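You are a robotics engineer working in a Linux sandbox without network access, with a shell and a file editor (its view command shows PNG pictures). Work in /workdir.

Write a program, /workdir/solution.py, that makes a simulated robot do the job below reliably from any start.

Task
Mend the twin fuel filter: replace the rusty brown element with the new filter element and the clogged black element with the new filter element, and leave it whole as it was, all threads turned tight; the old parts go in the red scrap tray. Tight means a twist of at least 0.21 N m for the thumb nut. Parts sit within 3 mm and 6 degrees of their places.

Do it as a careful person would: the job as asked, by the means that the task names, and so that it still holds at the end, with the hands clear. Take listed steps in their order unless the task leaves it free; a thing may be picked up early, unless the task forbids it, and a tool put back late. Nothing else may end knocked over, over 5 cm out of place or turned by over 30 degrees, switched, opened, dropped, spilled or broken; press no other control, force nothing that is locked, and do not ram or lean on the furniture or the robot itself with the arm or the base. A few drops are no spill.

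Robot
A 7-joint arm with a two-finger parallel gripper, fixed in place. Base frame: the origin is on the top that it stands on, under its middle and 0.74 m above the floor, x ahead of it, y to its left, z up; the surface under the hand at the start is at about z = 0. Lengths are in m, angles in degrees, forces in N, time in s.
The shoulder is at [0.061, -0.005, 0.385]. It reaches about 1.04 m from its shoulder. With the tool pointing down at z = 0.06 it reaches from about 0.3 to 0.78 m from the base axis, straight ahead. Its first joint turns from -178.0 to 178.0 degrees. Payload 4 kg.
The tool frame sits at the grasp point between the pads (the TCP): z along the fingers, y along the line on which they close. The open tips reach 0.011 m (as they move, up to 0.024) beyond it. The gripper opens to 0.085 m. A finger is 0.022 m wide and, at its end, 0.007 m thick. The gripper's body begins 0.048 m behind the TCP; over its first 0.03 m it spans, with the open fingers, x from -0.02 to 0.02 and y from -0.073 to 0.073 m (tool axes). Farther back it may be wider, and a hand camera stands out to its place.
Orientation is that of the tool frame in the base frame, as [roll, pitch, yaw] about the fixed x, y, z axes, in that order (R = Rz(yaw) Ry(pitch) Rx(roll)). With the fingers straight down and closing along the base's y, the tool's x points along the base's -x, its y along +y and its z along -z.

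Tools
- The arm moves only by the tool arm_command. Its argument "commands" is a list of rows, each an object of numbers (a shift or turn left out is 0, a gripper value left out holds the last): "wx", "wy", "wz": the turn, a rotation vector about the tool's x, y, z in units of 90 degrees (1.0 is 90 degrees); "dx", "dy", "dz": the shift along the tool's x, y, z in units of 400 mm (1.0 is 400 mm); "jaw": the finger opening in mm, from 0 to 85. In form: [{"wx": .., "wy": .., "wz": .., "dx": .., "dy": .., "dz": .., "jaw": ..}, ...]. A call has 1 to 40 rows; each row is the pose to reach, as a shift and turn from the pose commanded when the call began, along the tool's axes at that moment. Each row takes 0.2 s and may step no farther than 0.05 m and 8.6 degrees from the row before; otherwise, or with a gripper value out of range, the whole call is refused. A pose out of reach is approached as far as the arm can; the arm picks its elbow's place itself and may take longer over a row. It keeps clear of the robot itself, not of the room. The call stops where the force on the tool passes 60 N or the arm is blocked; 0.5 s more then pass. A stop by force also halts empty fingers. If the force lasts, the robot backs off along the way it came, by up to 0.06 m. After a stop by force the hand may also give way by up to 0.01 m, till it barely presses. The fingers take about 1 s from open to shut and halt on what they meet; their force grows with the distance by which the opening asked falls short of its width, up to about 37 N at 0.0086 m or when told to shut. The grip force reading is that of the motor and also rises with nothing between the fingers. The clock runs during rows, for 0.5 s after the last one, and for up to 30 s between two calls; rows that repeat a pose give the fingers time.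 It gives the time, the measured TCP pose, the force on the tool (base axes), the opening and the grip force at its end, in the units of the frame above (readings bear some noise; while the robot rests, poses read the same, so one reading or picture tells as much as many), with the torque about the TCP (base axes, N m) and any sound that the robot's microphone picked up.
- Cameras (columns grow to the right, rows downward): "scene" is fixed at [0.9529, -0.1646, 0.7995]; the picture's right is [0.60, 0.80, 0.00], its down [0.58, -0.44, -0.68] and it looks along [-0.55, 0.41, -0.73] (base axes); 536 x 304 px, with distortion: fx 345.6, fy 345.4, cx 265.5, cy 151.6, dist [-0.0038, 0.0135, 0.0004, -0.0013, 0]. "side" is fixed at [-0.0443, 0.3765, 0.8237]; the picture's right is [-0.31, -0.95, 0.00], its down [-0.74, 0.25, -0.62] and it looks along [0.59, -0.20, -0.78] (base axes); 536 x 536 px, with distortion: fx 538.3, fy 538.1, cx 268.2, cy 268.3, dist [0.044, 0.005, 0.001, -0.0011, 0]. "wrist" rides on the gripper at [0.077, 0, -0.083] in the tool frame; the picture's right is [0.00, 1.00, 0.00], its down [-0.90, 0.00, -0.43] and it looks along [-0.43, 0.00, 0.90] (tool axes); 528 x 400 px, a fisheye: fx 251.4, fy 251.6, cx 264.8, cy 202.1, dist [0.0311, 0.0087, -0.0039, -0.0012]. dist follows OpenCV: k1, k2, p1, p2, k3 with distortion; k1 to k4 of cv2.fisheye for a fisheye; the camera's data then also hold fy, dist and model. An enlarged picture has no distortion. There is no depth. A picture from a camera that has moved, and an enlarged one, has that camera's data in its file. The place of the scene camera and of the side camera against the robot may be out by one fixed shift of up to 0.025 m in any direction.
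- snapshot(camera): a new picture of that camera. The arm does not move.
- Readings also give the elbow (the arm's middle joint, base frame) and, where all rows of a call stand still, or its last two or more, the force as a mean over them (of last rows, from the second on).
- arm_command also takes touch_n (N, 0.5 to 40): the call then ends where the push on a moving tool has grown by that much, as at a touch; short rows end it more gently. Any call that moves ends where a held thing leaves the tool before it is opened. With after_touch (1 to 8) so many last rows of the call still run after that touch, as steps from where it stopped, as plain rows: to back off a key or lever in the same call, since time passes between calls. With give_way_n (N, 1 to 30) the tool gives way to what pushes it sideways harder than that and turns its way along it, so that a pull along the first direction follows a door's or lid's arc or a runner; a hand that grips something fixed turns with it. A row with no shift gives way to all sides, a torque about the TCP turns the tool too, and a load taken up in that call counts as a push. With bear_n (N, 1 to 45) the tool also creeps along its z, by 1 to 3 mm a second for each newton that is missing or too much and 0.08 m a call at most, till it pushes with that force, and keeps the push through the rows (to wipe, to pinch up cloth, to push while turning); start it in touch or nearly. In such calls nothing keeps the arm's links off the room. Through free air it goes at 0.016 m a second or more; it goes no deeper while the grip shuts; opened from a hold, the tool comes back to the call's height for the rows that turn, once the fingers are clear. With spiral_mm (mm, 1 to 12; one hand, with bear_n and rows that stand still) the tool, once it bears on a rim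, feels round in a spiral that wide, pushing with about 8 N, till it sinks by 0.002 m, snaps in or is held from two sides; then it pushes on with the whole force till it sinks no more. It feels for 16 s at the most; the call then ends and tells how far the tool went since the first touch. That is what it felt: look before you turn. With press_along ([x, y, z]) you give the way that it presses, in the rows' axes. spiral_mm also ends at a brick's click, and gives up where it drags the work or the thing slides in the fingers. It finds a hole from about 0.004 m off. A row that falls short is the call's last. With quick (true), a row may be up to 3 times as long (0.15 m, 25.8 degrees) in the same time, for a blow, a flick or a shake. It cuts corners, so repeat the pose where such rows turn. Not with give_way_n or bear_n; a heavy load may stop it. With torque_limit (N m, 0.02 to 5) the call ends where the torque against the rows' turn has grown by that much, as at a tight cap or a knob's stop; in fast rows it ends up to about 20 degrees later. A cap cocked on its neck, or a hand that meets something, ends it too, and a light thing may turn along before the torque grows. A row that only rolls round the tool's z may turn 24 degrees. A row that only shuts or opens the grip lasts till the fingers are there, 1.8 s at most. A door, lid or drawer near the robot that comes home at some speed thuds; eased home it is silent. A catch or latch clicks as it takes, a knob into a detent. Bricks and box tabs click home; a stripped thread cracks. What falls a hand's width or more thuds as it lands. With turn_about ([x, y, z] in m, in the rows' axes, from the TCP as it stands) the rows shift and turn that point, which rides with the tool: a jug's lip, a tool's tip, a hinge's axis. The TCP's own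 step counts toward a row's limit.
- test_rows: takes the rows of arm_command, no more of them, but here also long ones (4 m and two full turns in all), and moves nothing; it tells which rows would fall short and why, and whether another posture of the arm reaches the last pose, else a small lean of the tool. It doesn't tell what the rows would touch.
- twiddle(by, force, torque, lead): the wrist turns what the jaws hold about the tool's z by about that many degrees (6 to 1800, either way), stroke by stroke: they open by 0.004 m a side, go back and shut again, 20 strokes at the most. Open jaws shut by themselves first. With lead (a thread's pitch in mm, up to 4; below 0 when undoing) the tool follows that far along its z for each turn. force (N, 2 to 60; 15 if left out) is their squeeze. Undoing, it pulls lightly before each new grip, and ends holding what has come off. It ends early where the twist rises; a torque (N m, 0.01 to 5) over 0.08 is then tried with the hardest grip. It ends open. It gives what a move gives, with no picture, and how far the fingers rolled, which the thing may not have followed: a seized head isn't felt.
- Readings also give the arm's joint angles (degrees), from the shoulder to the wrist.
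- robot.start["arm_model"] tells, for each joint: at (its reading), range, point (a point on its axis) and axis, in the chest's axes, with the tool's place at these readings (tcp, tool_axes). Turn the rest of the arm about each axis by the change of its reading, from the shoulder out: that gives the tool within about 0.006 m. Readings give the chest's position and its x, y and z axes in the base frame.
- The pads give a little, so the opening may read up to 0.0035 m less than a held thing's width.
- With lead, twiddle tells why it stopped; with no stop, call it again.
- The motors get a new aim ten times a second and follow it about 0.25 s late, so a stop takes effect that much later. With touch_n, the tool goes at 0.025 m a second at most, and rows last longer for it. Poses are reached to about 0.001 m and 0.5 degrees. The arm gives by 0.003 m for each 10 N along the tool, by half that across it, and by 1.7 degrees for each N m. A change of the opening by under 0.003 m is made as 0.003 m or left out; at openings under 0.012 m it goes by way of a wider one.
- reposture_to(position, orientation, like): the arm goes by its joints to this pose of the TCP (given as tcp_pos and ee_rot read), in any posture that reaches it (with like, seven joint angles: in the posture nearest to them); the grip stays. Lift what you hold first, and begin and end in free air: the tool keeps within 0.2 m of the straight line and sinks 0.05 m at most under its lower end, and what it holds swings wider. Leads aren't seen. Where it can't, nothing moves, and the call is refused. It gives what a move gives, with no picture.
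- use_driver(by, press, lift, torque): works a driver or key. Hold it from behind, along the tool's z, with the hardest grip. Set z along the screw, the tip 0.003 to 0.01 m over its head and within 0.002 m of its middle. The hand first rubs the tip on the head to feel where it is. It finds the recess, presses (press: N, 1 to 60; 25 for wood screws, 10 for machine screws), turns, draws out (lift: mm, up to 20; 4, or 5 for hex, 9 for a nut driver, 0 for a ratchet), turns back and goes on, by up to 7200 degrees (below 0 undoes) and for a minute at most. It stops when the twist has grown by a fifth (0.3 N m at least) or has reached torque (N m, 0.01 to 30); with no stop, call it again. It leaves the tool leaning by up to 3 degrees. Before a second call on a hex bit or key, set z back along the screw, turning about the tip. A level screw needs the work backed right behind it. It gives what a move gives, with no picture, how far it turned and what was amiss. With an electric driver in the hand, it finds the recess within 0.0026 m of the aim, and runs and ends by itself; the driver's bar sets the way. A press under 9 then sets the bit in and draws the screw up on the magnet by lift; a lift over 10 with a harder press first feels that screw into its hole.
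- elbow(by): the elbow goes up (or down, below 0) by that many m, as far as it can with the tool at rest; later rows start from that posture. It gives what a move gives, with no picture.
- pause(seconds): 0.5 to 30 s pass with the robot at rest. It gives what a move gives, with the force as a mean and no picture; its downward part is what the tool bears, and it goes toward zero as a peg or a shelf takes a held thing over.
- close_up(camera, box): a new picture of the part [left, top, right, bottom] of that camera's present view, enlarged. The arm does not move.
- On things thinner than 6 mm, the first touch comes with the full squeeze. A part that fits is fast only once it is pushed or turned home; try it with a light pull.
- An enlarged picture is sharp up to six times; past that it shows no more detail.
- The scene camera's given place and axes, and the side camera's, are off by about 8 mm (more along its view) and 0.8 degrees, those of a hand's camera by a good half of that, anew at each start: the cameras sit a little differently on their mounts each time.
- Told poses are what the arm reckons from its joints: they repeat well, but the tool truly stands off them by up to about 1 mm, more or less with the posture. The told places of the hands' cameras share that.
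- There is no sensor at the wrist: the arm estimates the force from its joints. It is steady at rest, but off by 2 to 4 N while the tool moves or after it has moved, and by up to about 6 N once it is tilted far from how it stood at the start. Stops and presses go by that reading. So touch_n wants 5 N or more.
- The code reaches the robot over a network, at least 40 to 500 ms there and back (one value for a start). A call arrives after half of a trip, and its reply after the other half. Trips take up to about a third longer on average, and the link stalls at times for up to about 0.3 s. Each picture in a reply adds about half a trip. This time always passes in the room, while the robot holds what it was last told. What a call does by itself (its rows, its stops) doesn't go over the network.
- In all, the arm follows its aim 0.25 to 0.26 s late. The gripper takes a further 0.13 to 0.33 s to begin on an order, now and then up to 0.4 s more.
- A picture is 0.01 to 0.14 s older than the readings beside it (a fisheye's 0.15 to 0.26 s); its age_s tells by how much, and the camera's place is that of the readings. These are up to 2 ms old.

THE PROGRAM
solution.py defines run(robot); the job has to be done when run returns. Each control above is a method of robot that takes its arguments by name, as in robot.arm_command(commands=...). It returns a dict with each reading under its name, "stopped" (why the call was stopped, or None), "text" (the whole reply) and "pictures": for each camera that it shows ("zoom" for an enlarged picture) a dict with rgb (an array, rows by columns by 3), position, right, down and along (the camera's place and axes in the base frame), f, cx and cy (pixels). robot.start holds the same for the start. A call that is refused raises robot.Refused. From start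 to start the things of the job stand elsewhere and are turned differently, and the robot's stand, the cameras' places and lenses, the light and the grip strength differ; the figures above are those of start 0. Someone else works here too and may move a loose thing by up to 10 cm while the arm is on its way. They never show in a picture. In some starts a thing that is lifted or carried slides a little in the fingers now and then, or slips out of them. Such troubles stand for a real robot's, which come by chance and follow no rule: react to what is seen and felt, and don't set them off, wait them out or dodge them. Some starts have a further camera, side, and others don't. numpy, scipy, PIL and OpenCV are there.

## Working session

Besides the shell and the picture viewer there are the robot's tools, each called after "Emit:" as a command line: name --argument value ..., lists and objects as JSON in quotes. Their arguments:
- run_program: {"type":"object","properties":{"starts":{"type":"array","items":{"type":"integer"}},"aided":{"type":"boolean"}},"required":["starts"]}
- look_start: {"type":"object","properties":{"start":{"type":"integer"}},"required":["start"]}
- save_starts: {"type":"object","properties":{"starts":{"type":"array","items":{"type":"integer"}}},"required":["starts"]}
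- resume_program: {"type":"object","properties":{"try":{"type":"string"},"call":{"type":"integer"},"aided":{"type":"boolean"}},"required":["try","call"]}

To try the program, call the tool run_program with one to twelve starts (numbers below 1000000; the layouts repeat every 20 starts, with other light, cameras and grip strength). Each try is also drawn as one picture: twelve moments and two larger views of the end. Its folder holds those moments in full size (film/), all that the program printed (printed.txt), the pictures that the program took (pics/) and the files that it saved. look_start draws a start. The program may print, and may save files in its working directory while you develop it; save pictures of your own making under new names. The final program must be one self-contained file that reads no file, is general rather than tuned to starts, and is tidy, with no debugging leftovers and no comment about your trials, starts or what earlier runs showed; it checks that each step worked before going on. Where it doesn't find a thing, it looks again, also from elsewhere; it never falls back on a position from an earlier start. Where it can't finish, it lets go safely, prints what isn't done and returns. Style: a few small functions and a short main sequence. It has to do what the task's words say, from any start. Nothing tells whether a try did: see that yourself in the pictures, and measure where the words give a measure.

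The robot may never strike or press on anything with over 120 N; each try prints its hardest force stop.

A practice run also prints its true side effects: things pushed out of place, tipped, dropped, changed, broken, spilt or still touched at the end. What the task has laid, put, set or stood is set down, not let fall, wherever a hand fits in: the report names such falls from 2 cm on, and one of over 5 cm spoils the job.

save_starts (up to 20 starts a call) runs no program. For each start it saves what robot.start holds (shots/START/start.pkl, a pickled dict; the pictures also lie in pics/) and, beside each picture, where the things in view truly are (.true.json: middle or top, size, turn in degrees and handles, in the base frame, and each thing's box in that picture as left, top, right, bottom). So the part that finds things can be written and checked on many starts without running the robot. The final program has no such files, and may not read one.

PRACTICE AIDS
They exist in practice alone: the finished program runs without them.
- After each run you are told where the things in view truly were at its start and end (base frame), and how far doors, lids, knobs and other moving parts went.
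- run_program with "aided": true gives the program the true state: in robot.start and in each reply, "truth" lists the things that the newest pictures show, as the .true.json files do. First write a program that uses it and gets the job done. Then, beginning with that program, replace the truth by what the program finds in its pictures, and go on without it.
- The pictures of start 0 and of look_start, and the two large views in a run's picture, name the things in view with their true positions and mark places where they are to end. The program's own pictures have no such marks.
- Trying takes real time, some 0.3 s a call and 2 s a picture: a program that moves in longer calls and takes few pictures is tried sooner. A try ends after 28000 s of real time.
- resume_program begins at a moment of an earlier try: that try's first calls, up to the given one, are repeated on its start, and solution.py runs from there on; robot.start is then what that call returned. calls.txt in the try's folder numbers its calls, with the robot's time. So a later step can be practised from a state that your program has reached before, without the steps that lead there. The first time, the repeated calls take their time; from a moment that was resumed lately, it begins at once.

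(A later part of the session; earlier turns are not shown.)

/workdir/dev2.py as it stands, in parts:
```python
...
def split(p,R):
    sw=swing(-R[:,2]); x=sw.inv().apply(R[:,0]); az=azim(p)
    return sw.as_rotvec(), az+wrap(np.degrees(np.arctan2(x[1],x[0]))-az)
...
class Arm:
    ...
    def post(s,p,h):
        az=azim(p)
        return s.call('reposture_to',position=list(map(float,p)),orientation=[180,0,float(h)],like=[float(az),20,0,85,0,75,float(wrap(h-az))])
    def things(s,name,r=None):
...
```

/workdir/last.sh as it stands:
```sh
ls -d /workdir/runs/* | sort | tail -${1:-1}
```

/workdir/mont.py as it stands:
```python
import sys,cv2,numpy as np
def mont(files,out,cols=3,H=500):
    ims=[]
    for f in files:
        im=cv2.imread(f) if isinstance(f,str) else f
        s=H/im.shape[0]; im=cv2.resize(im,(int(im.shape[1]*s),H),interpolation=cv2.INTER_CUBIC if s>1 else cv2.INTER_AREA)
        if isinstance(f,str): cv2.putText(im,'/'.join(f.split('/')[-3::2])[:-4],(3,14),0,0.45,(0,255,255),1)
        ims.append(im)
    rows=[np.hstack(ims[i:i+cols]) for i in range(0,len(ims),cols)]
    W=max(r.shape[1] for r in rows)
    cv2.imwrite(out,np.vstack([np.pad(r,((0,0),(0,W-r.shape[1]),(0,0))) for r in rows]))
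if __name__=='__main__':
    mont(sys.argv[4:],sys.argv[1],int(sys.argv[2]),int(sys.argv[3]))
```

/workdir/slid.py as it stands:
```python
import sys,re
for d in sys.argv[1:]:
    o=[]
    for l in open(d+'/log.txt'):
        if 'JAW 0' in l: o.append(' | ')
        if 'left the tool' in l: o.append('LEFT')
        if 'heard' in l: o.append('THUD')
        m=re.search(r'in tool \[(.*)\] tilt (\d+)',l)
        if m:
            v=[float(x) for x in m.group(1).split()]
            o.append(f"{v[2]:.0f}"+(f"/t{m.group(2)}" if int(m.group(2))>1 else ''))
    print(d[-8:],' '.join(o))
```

Emit:
run_program --starts '[4,7,10,11,14]' --aided true

```text
start 4: the program ran to its end; ended at 147 s after 108 calls; force stops 0; side effects: none; picture: runs/007_start4/film.png
truly, at the start (base frame, m): clamp bar middle [0.43, 0.205, 0.155], turned 0.0 degrees; new filter element middle [0.268, 0.349, 0.042], turned 135.0 degrees; filter bowl middle [0.384, 0.205, 0.134], turned 0.0 degrees; new filter element middle [0.25, 0.25, 0.044], turned 176.0 degrees; filter bowl middle [0.476, 0.205, 0.134], turned 0.0 degrees; thumb nut middle [0.384, 0.205, 0.167], turned 0.0 degrees; thumb nut middle [0.476, 0.205, 0.167], turned 0.0 degrees; rusty brown element middle [0.384, 0.205, 0.094], turned 0.0 degrees; clogged black element middle [0.476, 0.205, 0.094], turned 0.0 degrees; scrap top [0.675, 0.28, 0.016], turned 0.0 degrees; leaflet middle [0.448, 0.543, 0.133], turned -9.0 degrees; twin filter head middle [0.43, 0.205, 0.095], turned 0.0 degrees; filter board middle [0.43, 0.245, 0.007], turned 0.0 degrees; red scrap tray middle [0.675, 0.28, 0.026], turned 0.0 degrees
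truly, at the end (base frame, m): clamp bar middle [0.43, 0.205, 0.155], turned 0.0 degrees; new filter element middle [0.63, 0.004, 0.03], turned 7.0 degrees; filter bowl middle [0.384, 0.205, 0.134], turned 0.0 degrees; new filter element middle [0.25, 0.25, 0.044], turned 176.0 degrees; filter bowl middle [0.476, 0.205, 0.134], turned 0.0 degrees; thumb nut middle [0.384, 0.205, 0.167], turned 0.0 degrees; thumb nut middle [0.476, 0.205, 0.167], turned 0.0 degrees; rusty brown element middle [0.384, 0.205, 0.094], turned 0.0 degrees; clogged black element middle [0.476, 0.205, 0.094], turned 0.0 degrees; scrap top [0.675, 0.28, 0.016], turned 0.0 degrees; red scrap tray middle [0.675, 0.28, 0.026], turned 0.0 degrees; twin filter head middle [0.43, 0.205, 0.095], turned 0.0 degrees; filter board middle [0.43, 0.245, 0.007], turned 0.0 degrees

start 7: the program ran to its end; ended at 129 s after 107 calls; force stops 0; side effects: none; picture: runs/007_start7/film.png
truly, at the start (base frame, m): clamp bar middle [0.38, 0.255, 0.155], turned 0.0 degrees; new filter element middle [0.272, 0.408, 0.042], turned 10.0 degrees; filter bowl middle [0.334, 0.255, 0.134], turned 0.0 degrees; new filter element middle [0.146, 0.299, 0.044], turned 37.0 degrees; filter bowl middle [0.426, 0.255, 0.134], turned 0.0 degrees; thumb nut middle [0.334, 0.255, 0.167], turned 0.0 degrees; thumb nut middle [0.426, 0.255, 0.167], turned 0.0 degrees; rusty brown element middle [0.334, 0.255, 0.094], turned 0.0 degrees; clogged black element middle [0.426, 0.255, 0.094], turned 0.0 degrees; scrap top [0.625, 0.33, 0.016], turned 0.0 degrees; twin filter head middle [0.38, 0.255, 0.095], turned 0.0 degrees; filter board middle [0.38, 0.295, 0.007], turned 0.0 degrees; leaflet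 middle [0.483, 0.581, 0.133], turned 6.0 degrees
truly, at the end (base frame, m): clamp bar middle [0.38, 0.255, 0.155], turned 0.0 degrees; new filter element middle [0.272, 0.408, 0.042], turned 10.0 degrees; filter bowl middle [0.334, 0.255, 0.134], turned 0.0 degrees; new filter element middle [0.58, 0.055, 0.03], turned -102.0 degrees; filter bowl middle [0.426, 0.255, 0.134], turned 0.0 degrees; thumb nut middle [0.334, 0.255, 0.167], turned 0.0 degrees; thumb nut middle [0.426, 0.255, 0.167], turned 0.0 degrees; rusty brown element middle [0.334, 0.255, 0.094], turned 0.0 degrees; clogged black element middle [0.426, 0.255, 0.094], turned 0.0 degrees; scrap top [0.625, 0.33, 0.016], turned 0.0 degrees; red scrap tray middle [0.625, 0.33, 0.026], turned 0.0 degrees; twin filter head middle [0.38, 0.255, 0.095], turned 0.0 degrees; filter board middle [0.38, 0.295, 0.007], turned 0.0 degrees

start 10: the program ran to its end; ended at 181 s after 111 calls; force stops 0; side effects: none; picture: runs/007_start10/film.png
truly, at the start (base frame, m): clamp bar middle [0.48, 0.255, 0.155], turned 0.0 degrees; new filter element middle [0.487, 0.348, 0.042], turned 180.0 degrees; filter bowl middle [0.434, 0.255, 0.134], turned 0.0 degrees; new filter element middle [0.223, 0.428, 0.042], turned -170.0 degrees; filter bowl middle [0.526, 0.255, 0.134], turned 0.0 degrees; thumb nut middle [0.434, 0.255, 0.167], turned 0.0 degrees; thumb nut middle [0.526, 0.255, 0.167], turned 0.0 degrees; rusty brown element middle [0.434, 0.255, 0.094], turned 0.0 degrees; clogged black element middle [0.526, 0.255, 0.094], turned 0.0 degrees; scrap top [0.725, 0.33, 0.016], turned 0.0 degrees; twin filter head middle [0.48, 0.255, 0.095], turned 0.0 degrees; filter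 board middle [0.48, 0.295, 0.007], turned 0.0 degrees; leaflet middle [0.596, 0.575, 0.133], turned -6.0 degrees
truly, at the end (base frame, m): clamp bar middle [0.48, 0.255, 0.155], turned 0.0 degrees; new filter element middle [0.487, 0.348, 0.042], turned 180.0 degrees; filter bowl middle [0.434, 0.255, 0.134], turned 0.0 degrees; new filter element middle [0.68, 0.054, 0.03], turned 56.0 degrees; filter bowl middle [0.526, 0.255, 0.134], turned 0.0 degrees; thumb nut middle [0.434, 0.255, 0.167], turned 0.0 degrees; thumb nut middle [0.526, 0.255, 0.167], turned 0.0 degrees; rusty brown element middle [0.434, 0.255, 0.094], turned 0.0 degrees; clogged black element middle [0.526, 0.255, 0.094], turned 0.0 degrees; scrap top [0.725, 0.33, 0.016], turned 0.0 degrees; red scrap tray middle [0.725, 0.33, 0.026], turned 0.0 degrees; twin filter head middle [0.48, 0.255, 0.095], turned 0.0 degrees; filter board middle [0.48, 0.295, 0.007], turned 0.0 degrees

start 11: the program ran to its end; ended at 146 s after 111 calls; force stops 0; side effects: none; picture: runs/007_start11/film.png
truly, at the start (base frame, m): clamp bar middle [0.48, 0.255, 0.155], turned 0.0 degrees; new filter element middle [0.225, 0.281, 0.044], turned 148.0 degrees; filter bowl middle [0.434, 0.255, 0.134], turned 0.0 degrees; new filter element middle [0.439, 0.385, 0.042], turned -70.0 degrees; filter bowl middle [0.526, 0.255, 0.134], turned 0.0 degrees; thumb nut middle [0.434, 0.255, 0.167], turned 0.0 degrees; thumb nut middle [0.526, 0.255, 0.167], turned 0.0 degrees; rusty brown element middle [0.434, 0.255, 0.094], turned 0.0 degrees; clogged black element middle [0.526, 0.255, 0.094], turned 0.0 degrees; scrap top [0.725, 0.33, 0.016], turned 0.0 degrees; leaflet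 middle [0.445, 0.62, 0.133], turned -1.0 degrees
truly, at the end (base frame, m): clamp bar middle [0.48, 0.255, 0.155], turned 0.0 degrees; new filter element middle [0.681, 0.055, 0.03], turned 10.0 degrees; filter bowl middle [0.434, 0.255, 0.134], turned 0.0 degrees; new filter element middle [0.439, 0.385, 0.042], turned -70.0 degrees; filter bowl middle [0.526, 0.255, 0.134], turned 0.0 degrees; thumb nut middle [0.434, 0.255, 0.167], turned 0.0 degrees; thumb nut middle [0.526, 0.255, 0.167], turned 0.0 degrees; rusty brown element middle [0.434, 0.255, 0.094], turned 0.0 degrees; clogged black element middle [0.526, 0.255, 0.094], turned 0.0 degrees; scrap top [0.725, 0.33, 0.016], turned 0.0 degrees; red scrap tray middle [0.725, 0.33, 0.026], turned 0.0 degrees; twin filter head middle [0.48, 0.255, 0.095], turned 0.0 degrees; filter board middle [0.48, 0.295, 0.007], turned 0.0 degrees

start 14: the program ran to its end; ended at 148 s after 111 calls; force stops 0; side effects: none; picture: runs/007_start14/film.png
truly, at the start (base frame, m): clamp bar middle [0.43, 0.205, 0.155], turned 0.0 degrees; new filter element middle [0.208, 0.26, 0.044], turned -48.0 degrees; filter bowl middle [0.384, 0.205, 0.134], turned 0.0 degrees; new filter element middle [0.108, 0.348, 0.042], turned -19.0 degrees; filter bowl middle [0.476, 0.205, 0.134], turned 0.0 degrees; thumb nut middle [0.384, 0.205, 0.167], turned 0.0 degrees; thumb nut middle [0.476, 0.205, 0.167], turned 0.0 degrees; rusty brown element middle [0.384, 0.205, 0.094], turned 0.0 degrees; clogged black element middle [0.476, 0.205, 0.094], turned 0.0 degrees; scrap top [0.675, 0.28, 0.016], turned 0.0 degrees
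truly, at the end (base frame, m): clamp bar middle [0.43, 0.205, 0.155], turned 0.0 degrees; new filter element middle [0.208, 0.26, 0.044], turned -48.0 degrees; filter bowl middle [0.384, 0.205, 0.134], turned 0.0 degrees; new filter element middle [0.63, 0.006, 0.03], turned -150.0 degrees; filter bowl middle [0.476, 0.205, 0.134], turned 0.0 degrees; thumb nut middle [0.384, 0.205, 0.167], turned 0.0 degrees; thumb nut middle [0.476, 0.205, 0.167], turned 0.0 degrees; rusty brown element middle [0.384, 0.205, 0.094], turned 0.0 degrees; clogged black element middle [0.476, 0.205, 0.094], turned 0.0 degrees; scrap top [0.675, 0.28, 0.016], turned 0.0 degrees; red scrap tray middle [0.675, 0.28, 0.026], turned 0.0 degrees; twin filter head middle [0.43, 0.205, 0.095], turned 0.0 degrees; filter board middle [0.43, 0.245, 0.007], turned 0.0 degrees
```

```bash
cd /workdir; python3 slid.py $(sh last.sh 5)
```

```text
_start10  |  38 38 39 38 38 97  |  38 38 39 38 39 97  |  38 38 38 37 38 97  |  38 38 38 38 38 98  |  38 38 38 38 38 96  |  38 38 38 39 38 97  |  38 38 38 37 38 97  |  38 37 37 38 37 96  |  38 38 38 37 38 97  |  38 38 38 38 38 97
_start11  |  38 38 38 38 38 98  |  38 38 38 38 37 98  |  38 38 38 38 38 99  |  37 37 37 37 37 97  |  38 38 38 38 38 98  |  38 38 38 38 38 98  |  38 38 38 38 39 98  |  38 38 38 38 38 99  |  38 37 37 38 37 97  |  38 38 38 38 38 98
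_start14  |  38 38 38 38 38 98  |  38 38 38 38 38 98  |  38 38 38 38 38 98  |  38 38 38 38 38 98  |  38 38 38 38 38 98  |  38 38 38 38 38 97  |  38 38 39 38 38 99  |  38 38 38 37 38 98  |  38 38 37 37 39 98  |  38 38 38 37 37 97
7_start4  |  38 39 39 39 39 97  |  38 38 37 38 38 98  |  38 38 38 38 37 96  |  38 38 38 38 37 97  |  38 38 38 39 38 97  |  38 38 38 38 38 98  |  39 38 39 39 39 96  |  39 39 39 39 39 98  |  38 38 LEFT 178 238  |  38 38 38 38 38 98
7_start7  |  38 38 37 38 38 98  |  38 38 38 37 38 98  |  38 38 38 38 38 98  |  38 37 37 38 38 98  |  38 38 38 38 38 98  |  38 38 37 38 38 98  |  38 38 38 37 38 99  |  37 LEFT 67 128  |  38 37 37 38 38 98  |  38 38 38 37 37 98
```

```bash
mkdir -p /workdir/src && cd /workdir && cat > src/a_geometry.py <<'EOF'
"""Renew both elements of a twin fuel filter.

The filter is taken apart from the top (thumb nuts, clamp bar, bowls, old elements) and built up
again with the new elements. Parts are located by fitting their outlines to pictures of the wrist
camera, whose mounting is first calibrated on the filter itself. Lengths are in m, angles in degrees.
"""
import itertools
from dataclasses import dataclass, field, replace
from functools import cached_property

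import cv2
import numpy as np
from scipy.spatial.transform import Rotation

MM = 0.001
UP = np.array([0.0, 0.0, 1.0])


class Trouble(Exception):
    """A step did not work and cannot be put right."""


# ---------------------------------------------------------------- geometry

def norm(v):
    return np.linalg.norm(v, axis=-1)


def unit(v):
    return v / np.maximum(norm(v), 1e-12)[..., None]


def wrap(angle):
    return (angle + 180) % 360 - 180


def at_height(p, z):
    return np.array([p[0], p[1], z])


def bearing(v):
    return np.degrees(np.arctan2(v[1], v[0]))


def angle_between(a, b):
    return np.degrees(np.arccos(np.clip(unit(a) @ unit(b), -1, 1)))


def turn(axis, angle):
    return Rotation.from_euler(axis, angle, degrees=True).as_matrix()


def rotation(vector):
    return Rotation.from_rotvec(vector).as_matrix()


def rotation_vector(matrix):
    return Rotation.from_matrix(matrix).as_rotvec()


def swing(a, b):
    """The smallest rotation that takes direction a to direction b."""
    return rotation(unit(np.cross(a, b)) * np.radians(angle_between(a, b)))


def circle(radius, centre, count):
    """Points and tangents of a level circle."""
    a = (np.arange(count) + 0.5) * 2 * np.pi / count
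    out = np.c_[np.cos(a), np.sin(a), 0 * a]
    return centre + radius * out, np.cross(UP, out)


def line(a, b, count):
    """Points and tangents of a straight edge."""
    share = (np.arange(count)[:, None] + 0.5) / count
    return a + share * (b - a), np.tile(unit(b - a), (count, 1))


def joined(curves):
    return tuple(np.concatenate(column) for column in zip(*curves))


class Round:
    """A turned shape about its middle. `profile` runs from foot to top and `rings` are the circles
    that show as edges, both as (radius, height over the foot) in mm."""

    def __init__(self, profile, rings):
        self.height = profile[-1][1] * MM
        self.profile = np.array(profile) * MM - [0, self.height / 2]
        self.radius = self.profile[:, 0].max()
        self.width = 2 * self.radius
        self.rings = joined([circle(r * MM, (h * MM - self.height / 2) * UP, int(24 + r)) for r, h in rings])
        self.corners = joined([circle(r, h * UP, 16) for r, h in self.profile])[0]

    def distance(self, points):
        side = norm(points[..., :2]) - np.interp(points[..., 2], self.profile[:, 1], self.profile[:, 0])
        return np.maximum(side, np.abs(points[..., 2]) - self.height / 2)

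    def edges(self, eye):
        """The rings, and the silhouette as it is seen from `eye`."""
        on, along = joined([line(a, b, int(np.clip(norm(b - a) / (2 * MM), 1, 16)))
                            for a, b in zip(self.profile, self.profile[1:]) if b[1] - a[1] > 0.3 * MM])
        cosine = (on[:, 0] + along[:, 0] / along[:, 1] * (eye[2] - on[:, 1])) / max(norm(eye[:2]), 1e-6)
        on, along, cosine = (x[np.abs(cosine) < 1] for x in (on, along, cosine))
        curves = [self.rings]
        for side in (-1, 1):
            a = np.radians(bearing(eye)) + side * np.arccos(cosine)
            out = np.c_[np.cos(a), np.sin(a), 0 * a]
            points = on[:, :1] * out + on[:, 1:] * UP
            normals = along[:, 1:] * out - along[:, :1] * UP
            curves.append((points, unit(np.cross(normals, eye - points))))
        return joined(curves)


class Block:
    """A box about its middle, `size` in mm, with upright holes given as (x, radius) in mm."""

    def __init__(self, size, holes=()):
        self.half = np.array(size) * MM / 2
        self.radius, self.width, self.height = norm(self.half[:2]), 2 * self.half[1], 2 * self.half[2]
        self.corners = np.array(list(itertools.product((-1, 1), repeat=3))) * self.half
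        self.holes = holes

    def distance(self, points):
        beyond = np.abs(points) - self.half
        return norm(np.maximum(beyond, 0)) + np.minimum(beyond.max(axis=-1), 0)

    def edges(self, eye):
        level = [(a, b) for a, b in itertools.combinations(self.corners, 2) if a[2] == b[2] and (a != b).sum() == 1]
        curves = [line(a, b, int(np.clip(norm(b - a) / (2.5 * MM), 4, 30))) for a, b in level]
        return joined(curves + [circle(r * MM, np.array([x * MM, 0, self.half[2]]), 24) for x, r in self.holes])


@dataclass(eq=False)
class Body:
    """A shape with the place of its middle and its axes in the base frame."""
    shape: object
    p: np.ndarray
    R: np.ndarray = field(default_factory=lambda: np.eye(3))

    def point(self, local):
        return self.p + np.asarray(local) @ self.R.T

    def local(self, points):
        return (points - self.p) @ self.R

    def distance(self, points):
        return self.shape.distance(self.local(points))

    def moved(self, shift, turned=np.eye(3), about=None):
        about = self.p if about is None else about
        return replace(self, p=about + shift + turned @ (self.p - about), R=turned @ self.R)

    @property
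    def corners(self):
        return self.point(self.shape.corners)

    @property
    def axis(self):
        return self.R[:, 2]

    @property
    def tilt(self):
        return angle_between(self.axis, UP)

    @property
    def yaw(self):
        return bearing(self.R[:, 0])
EOF
cat > src/c_vision.py <<'EOF'


# ---------------------------------------------------------------- pictures

def sample(image, pixels):
    """Bilinear values of an image at an array of pixels; zero outside of it."""
    grid = pixels.reshape(len(pixels), -1, 2).astype(np.float32)
    return cv2.remap(image, grid, None, cv2.INTER_LINEAR).reshape(pixels.shape[:-1] + image.shape[2:])


def edge_tensor(rgb, blur):
    """Products (xx, xy, yy) of the gradient of log brightness, summed over the colours."""
    level = np.log(cv2.GaussianBlur(rgb, (0, 0), blur) + 20)
    gx, gy = cv2.Sobel(level, -1, 1, 0, scale=0.125), cv2.Sobel(level, -1, 0, 1, scale=0.125)
    return np.dstack([(gx * gx).sum(2), (gx * gy).sum(2), (gy * gy).sum(2)])


def edge_floor(tensor):
    """The squared strength that an edge needs to stand out from the picture's grain."""
    return max(5 * float(np.median(tensor[::3, ::3, 0] + tensor[::3, ::3, 2])), 0.012 ** 2)


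def edge_directions(tensor):
    """Cosine and sine of twice the edges' normal angle, fading to zero where there is no edge."""
    xx, xy, yy = cv2.split(tensor)
    return np.dstack([xx - yy, 2 * xy]) / (xx + yy + edge_floor(tensor))[..., None]


def doubled(normals):
    return np.c_[normals[:, 0] ** 2 - normals[:, 1] ** 2, 2 * normals[:, 0] * normals[:, 1]]


class View:
    """A picture with its pinhole camera. `tool` holds the hand's axes for a wrist picture."""

    def __init__(self, picture, tool=None):
        self.rgb = np.asarray(picture["rgb"], np.float32)
        self.eye = np.array(picture["position"], float)
        self.axes = np.array([picture["right"], picture["down"], picture["along"]], float).T
        self.f, self.centre = picture["f"], np.array([picture["cx"], picture["cy"]])
        self.tool = tool
        self.clear = np.ones(self.rgb.shape[:2], np.float32)

    def correct(self, mount):
        """Shift and turn the camera by a mounting error, given in the tool's axes."""
        self.eye = self.eye + self.tool @ mount[:3]
        self.axes = rotation(self.tool @ mount[3:]) @ self.axes

    def project(self, points):
        seen = (points - self.eye) @ self.axes
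        return self.centre + self.f * seen[..., :2] / np.maximum(seen[..., 2:], 0.005)

    def on_level(self, pixels, z):
        """Where the rays through these pixels meet the height z."""
        flat = (np.asarray(pixels, float) - self.centre) / self.f
        rays = np.concatenate([flat, np.ones_like(flat[..., :1])], axis=-1) @ self.axes.T
        return self.eye + rays * (z - self.eye[2]) / np.minimum(rays[..., 2:], -0.01)

    def pixel_size(self, point):
        return (point - self.eye) @ self.axes[:, 2] / self.f

    def shows(self, points):
        return sample(self.clear, self.project(np.atleast_2d(points))) > 0.99

    def hide(self, bodies):
        """Leave out what these bodies cover."""
        for body in bodies:
            cv2.fillConvexPoly(self.clear, cv2.convexHull(self.project(body.corners).astype(np.int32)), 0)

    @cached_property
    def tensor(self):
        return edge_tensor(self.rgb, 1.0)

    @cached_property
    def floor(self):
        return edge_floor(self.tensor)

    def outline(self, bodies, others=()):
        """Points, pixels and picture normals of the bodies' edges that neither they nor `others` cover."""
        curves = []
        for body in bodies:
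            points, tangents = body.shape.edges(body.local(self.eye))
            curves.append((body.point(points), tangents @ body.R.T))
        points, tangents = joined(curves)
        steps = np.r_[0.8, 1.5, 3, 5, 8:(60 if len(bodies) + len(others) == 1 else 170):6] * MM
        rays = points[:, None] + unit(self.eye - points)[:, None] * steps[:, None]
        seen = self.shows(points)
        for body in (*bodies, *others):
            seen[seen] = body.distance(rays[seen]).min(axis=1) > -0.2 * MM
        points, tangents = points[seen], tangents[seen]
        pixels = self.project(points)
        along = unit(self.project(points + 0.1 * MM * tangents) - pixels)
        return points, pixels, np.c_[-along[:, 1], along[:, 0]]

    def nearest_edges(self, pixels, normals, reach):
        """For each pixel, the offset along its normal to the likeliest edge, and that edge's quality."""
        offsets = np.arange(-np.ceil(reach) - 1, np.ceil(reach) + 2)
        xx, xy, yy = np.moveaxis(sample(self.tensor, pixels[:, None] + offsets[:, None] * normals[:, None]), 2, 0)
        nx, ny = normals[:, :1], normals[:, 1:]
        power = np.maximum(xx * nx * nx + 2 * xy * nx * ny + yy * ny * ny, 0)
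        quality = (power / (power + 6 * (xx + yy - power) + self.floor))[:, 1:-1]
        before, here, after = np.sqrt(power[:, :-2]), np.sqrt(power[:, 1:-1]), np.sqrt(power[:, 2:])
        quality = quality * ((here >= before) & (here > after))
        nearness = np.exp(-0.7 * (offsets[1:-1] / reach) ** 2)
        best = np.arange(len(pixels)), np.argmax(quality * here ** 0.25 * nearness, axis=1)
        bend = np.maximum(2 * here - before - after, 1e-9)
        return offsets[1:-1][best[1]] + np.clip((after - before)[best] / bend[best] / 2, -0.5, 0.5), quality[best]

    def match(self, bodies, others=()):
        """The share of the bodies' outline that the picture confirms, from 0 to 1."""
        points, pixels, normals = self.outline(bodies, others)
        if len(points) < 25:
            return 0.0
        slack = max(0.8, 0.35 * MM / self.pixel_size(points.mean(axis=0)))
        offsets, quality = self.nearest_edges(pixels, normals, 2 * slack)
        return float(np.mean(quality * np.exp(-0.5 * (offsets / slack) ** 2)))


def leeway(shift, turned, axes=np.eye(3)):
    """The weight of a pose guess that is good to `shift` mm along and `turned` degrees about some axes."""
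    spread = np.r_[np.array(shift) * MM, np.radians(turned)]
    both = np.kron(np.eye(2), axes)
    return both @ np.diag(spread ** -2.0) @ both.T


def edge_equations(view, bodies, others, reach):
    """Weighted linear equations, in pixels, for a small motion of the bodies and of the camera's mount."""
    points, pixels, normals = view.outline(bodies, others)
    if len(points) == 0:
        return np.zeros((0, 12)), np.zeros(0)
    offsets, quality = view.nearest_edges(pixels, normals, reach)
    slope = np.c_[normals, -((pixels - view.centre) * normals).sum(1) / view.f] @ view.axes.T
    slope /= view.pixel_size(points)[:, None]
    tool = np.zeros((3, 3)) if view.tool is None else view.tool
    rows = np.c_[slope, np.cross(points - bodies[0].p, slope), -slope @ tool, np.cross(slope, points - view.eye) @ tool]
    weight = np.sqrt(quality / (1 + (2.5 * offsets / reach) ** 2)) / reach
    return rows * weight[:, None], offsets * weight


def fit(views, bodies, prior, others=(), reaches=(8, 6, 4, 3, 2, 2), mount_prior=None):
    """Move the bodies, as one, until their outlines lie on the pictures' edges.

    With `mount_prior` the views' camera mounting is adjusted too. Gives the bodies and that adjustment."""
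    size = 6 if mount_prior is None else 12
    weight, total = np.zeros((size, size)), np.zeros(size)
    weight[:6, :6] = prior
    if mount_prior is not None:
        weight[6:, 6:] = mount_prior
    for reach in reaches:
        rows, offsets = joined([edge_equations(view, bodies, others, reach) for view in views])
        rows = rows[:, :size]
        step = np.linalg.solve(rows.T @ rows + weight, rows.T @ offsets - weight @ total)
        total += step
        bodies = [body.moved(step[:3], rotation(step[3:6]), bodies[0].p) for body in bodies]
        if mount_prior is not None:
            for view in views:
                view.correct(step[6:])
    return bodies, total[6:]
EOF
cat > src/b_parts.py <<'EOF'


NUT = Round([(9, 0), (9, 5), (14.3, 5.1), (14.3, 17)], [(14.1, 17), (4.8, 17)])
BAR = Block((124, 26, 8), holes=[(-46, 5), (46, 5)])
PLATE = Block((210, 104, 8))
EOF
cat > vt.py <<'EOF'
import glob,pickle,sys,time
for f in sorted(glob.glob('/workdir/src/*.py')): exec(compile(open(f).read(),f,'exec'))
from mont import mont
np.set_printoptions(precision=2,suppress=True,linewidth=200)
def load(run,tag,mount=None):
    fs=sorted(glob.glob(f'/workdir/runs/{run}/v*_{tag}.pkl'))
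    out=[]
    for f in fs:
        d=pickle.load(open(f,'rb')); v=View(d,d['R']); v.d=d; v.file=f
        if mount is not None: v.correct(mount)
        out.append(v)
    return out
def truth(v,name,near=None):
    ts=[t for t in v.d['truth'] if name in t['name']]
    near=v.d['tcp'] if near is None else near
    return min(ts,key=lambda t:norm(t['centre']-near)) if ts else None
def draw(v,bodies,others=(),sc=2,gamma=0.6,txt=''):
    im=(255*(v.rgb[:,:,::-1]/255)**gamma*(0.6+0.4*v.clear[...,None])).astype(np.uint8); im=cv2.resize(im,None,fx=sc,fy=sc,interpolation=cv2.INTER_CUBIC)
    if bodies:
        pts,px,n=v.outline(bodies,others)
        if len(px):
            o,q=v.nearest_edges(px,n,2)
            for p,oo,qq in zip(px,o,q): cv2.circle(im,tuple(int(x) for x in ((p+0.5)*sc-0.5)*16),24,(0,255,0) if qq>0.4 and abs(oo)<1.5 else (255,0,255),-1,cv2.LINE_AA,4)
    cv2.putText(im,txt,(5,22*sc),0,0.7*sc,(0,255,255),2)
    return im
EOF
cat > t1.py <<'EOF'
from vt import *
ims=[]
for s in [0,4,5,10,11,12,13,14,15,16,17]:
    vs=load(f'006_start{s}','cal?')
    t=truth(vs[0],'clamp'); R=turn('z',t['yaw']); C=np.array(t['centre']) if not t['yaw'] else np.array([0.4843,-0.1238,0.155])
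    bar=Body(BAR,C,R); B=[bar]+[Body(NUT,bar.point([x,0,0.0122])) for x in(-0.046,0.046)]+[Body(PLATE,at_height(C,0.016),R)]
    for v in vs: v.hide([Body(Round([(30,0),(30,60)],[(1,1)]),bar.point([x,0,-0.09])) for x in()])
    t0=time.time()
    B2,m=fit(vs,B,leeway([5,5,0.3],[.01,.01,2]),reaches=(25,25,20,15,12,10,8,6,4,3,2,2,2),mount_prior=leeway([4]*3,[.5]*3))
    print(s,(B2[0].p-C)*1000,round(B2[0].yaw-t['yaw'],2),m[:3]*1000,np.degrees(m[3:]),[round(v.match(B2),2) for v in vs],round(time.time()-t0,2))
    if s in(5,): ims+=[draw(v,B2) for v in vs]
mont(ims,'my/a.png',3,660)
EOF
python3 t1.py
```

```text
0 [-0.14  0.58 -0.01] -0.22 [ 2.2  -1.36 -1.57] [-0.23 -0.23  0.04] [0.49, 0.43, 0.52] 0.28
4 [-0.42  0.31  0.01] -1.0 [-0.65  7.13  1.31] [ 0.02 -0.31  0.69] [0.48, 0.46, 0.53] 0.28
5 [-0.39  0.35  0.01] 0.62 [ 1.02 -0.7   2.14] [-0.22  0.72 -0.12] [0.52, 0.4, 0.5] 0.27
10 [0.21 0.02 0.06] 0.15 [-2.39 -1.01  9.54] [ 0.13  0.12 -0.51] [0.53, 0.47, 0.53] 0.28
11 [ 0.23 -0.37  0.  ] -0.25 [1.35 0.92 0.78] [-0.04 -0.25 -0.29] [0.54, 0.47, 0.55] 0.26
12 [-0.53  0.73  0.03] -0.19 [-4.66  1.52  4.77] [-0.48  0.83 -0.03] [0.2, 0.17, 0.22] 0.26
13 [-0.5  -0.1   0.03] -0.34 [-0.15 -5.33  5.21] [0.53 0.18 0.22] [0.51, 0.4, 0.48] 0.27
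14 [-0.44 -0.08 -0.03] 0.11 [ 1.9  -3.6  -5.97] [ 0.   -0.13 -0.01] [0.48, 0.46, 0.5] 0.27
15 [-0.31 -0.4   0.01] 0.2 [ 0.83 -0.33  1.34] [-0.03  0.13 -0.53] [0.54, 0.43, 0.52] 0.28
16 [-1.97  0.69 -0.04] 0.76 [ 5.27 -2.09 -5.93] [-0.04  0.53 -0.91] [0.47, 0.45, 0.5] 0.27
17 [-0.19  0.43 -0.03] 0.21 [-4.81 -4.46 -5.04] [ 0.16 -0.26 -0.26] [0.54, 0.47, 0.52] 0.25
```

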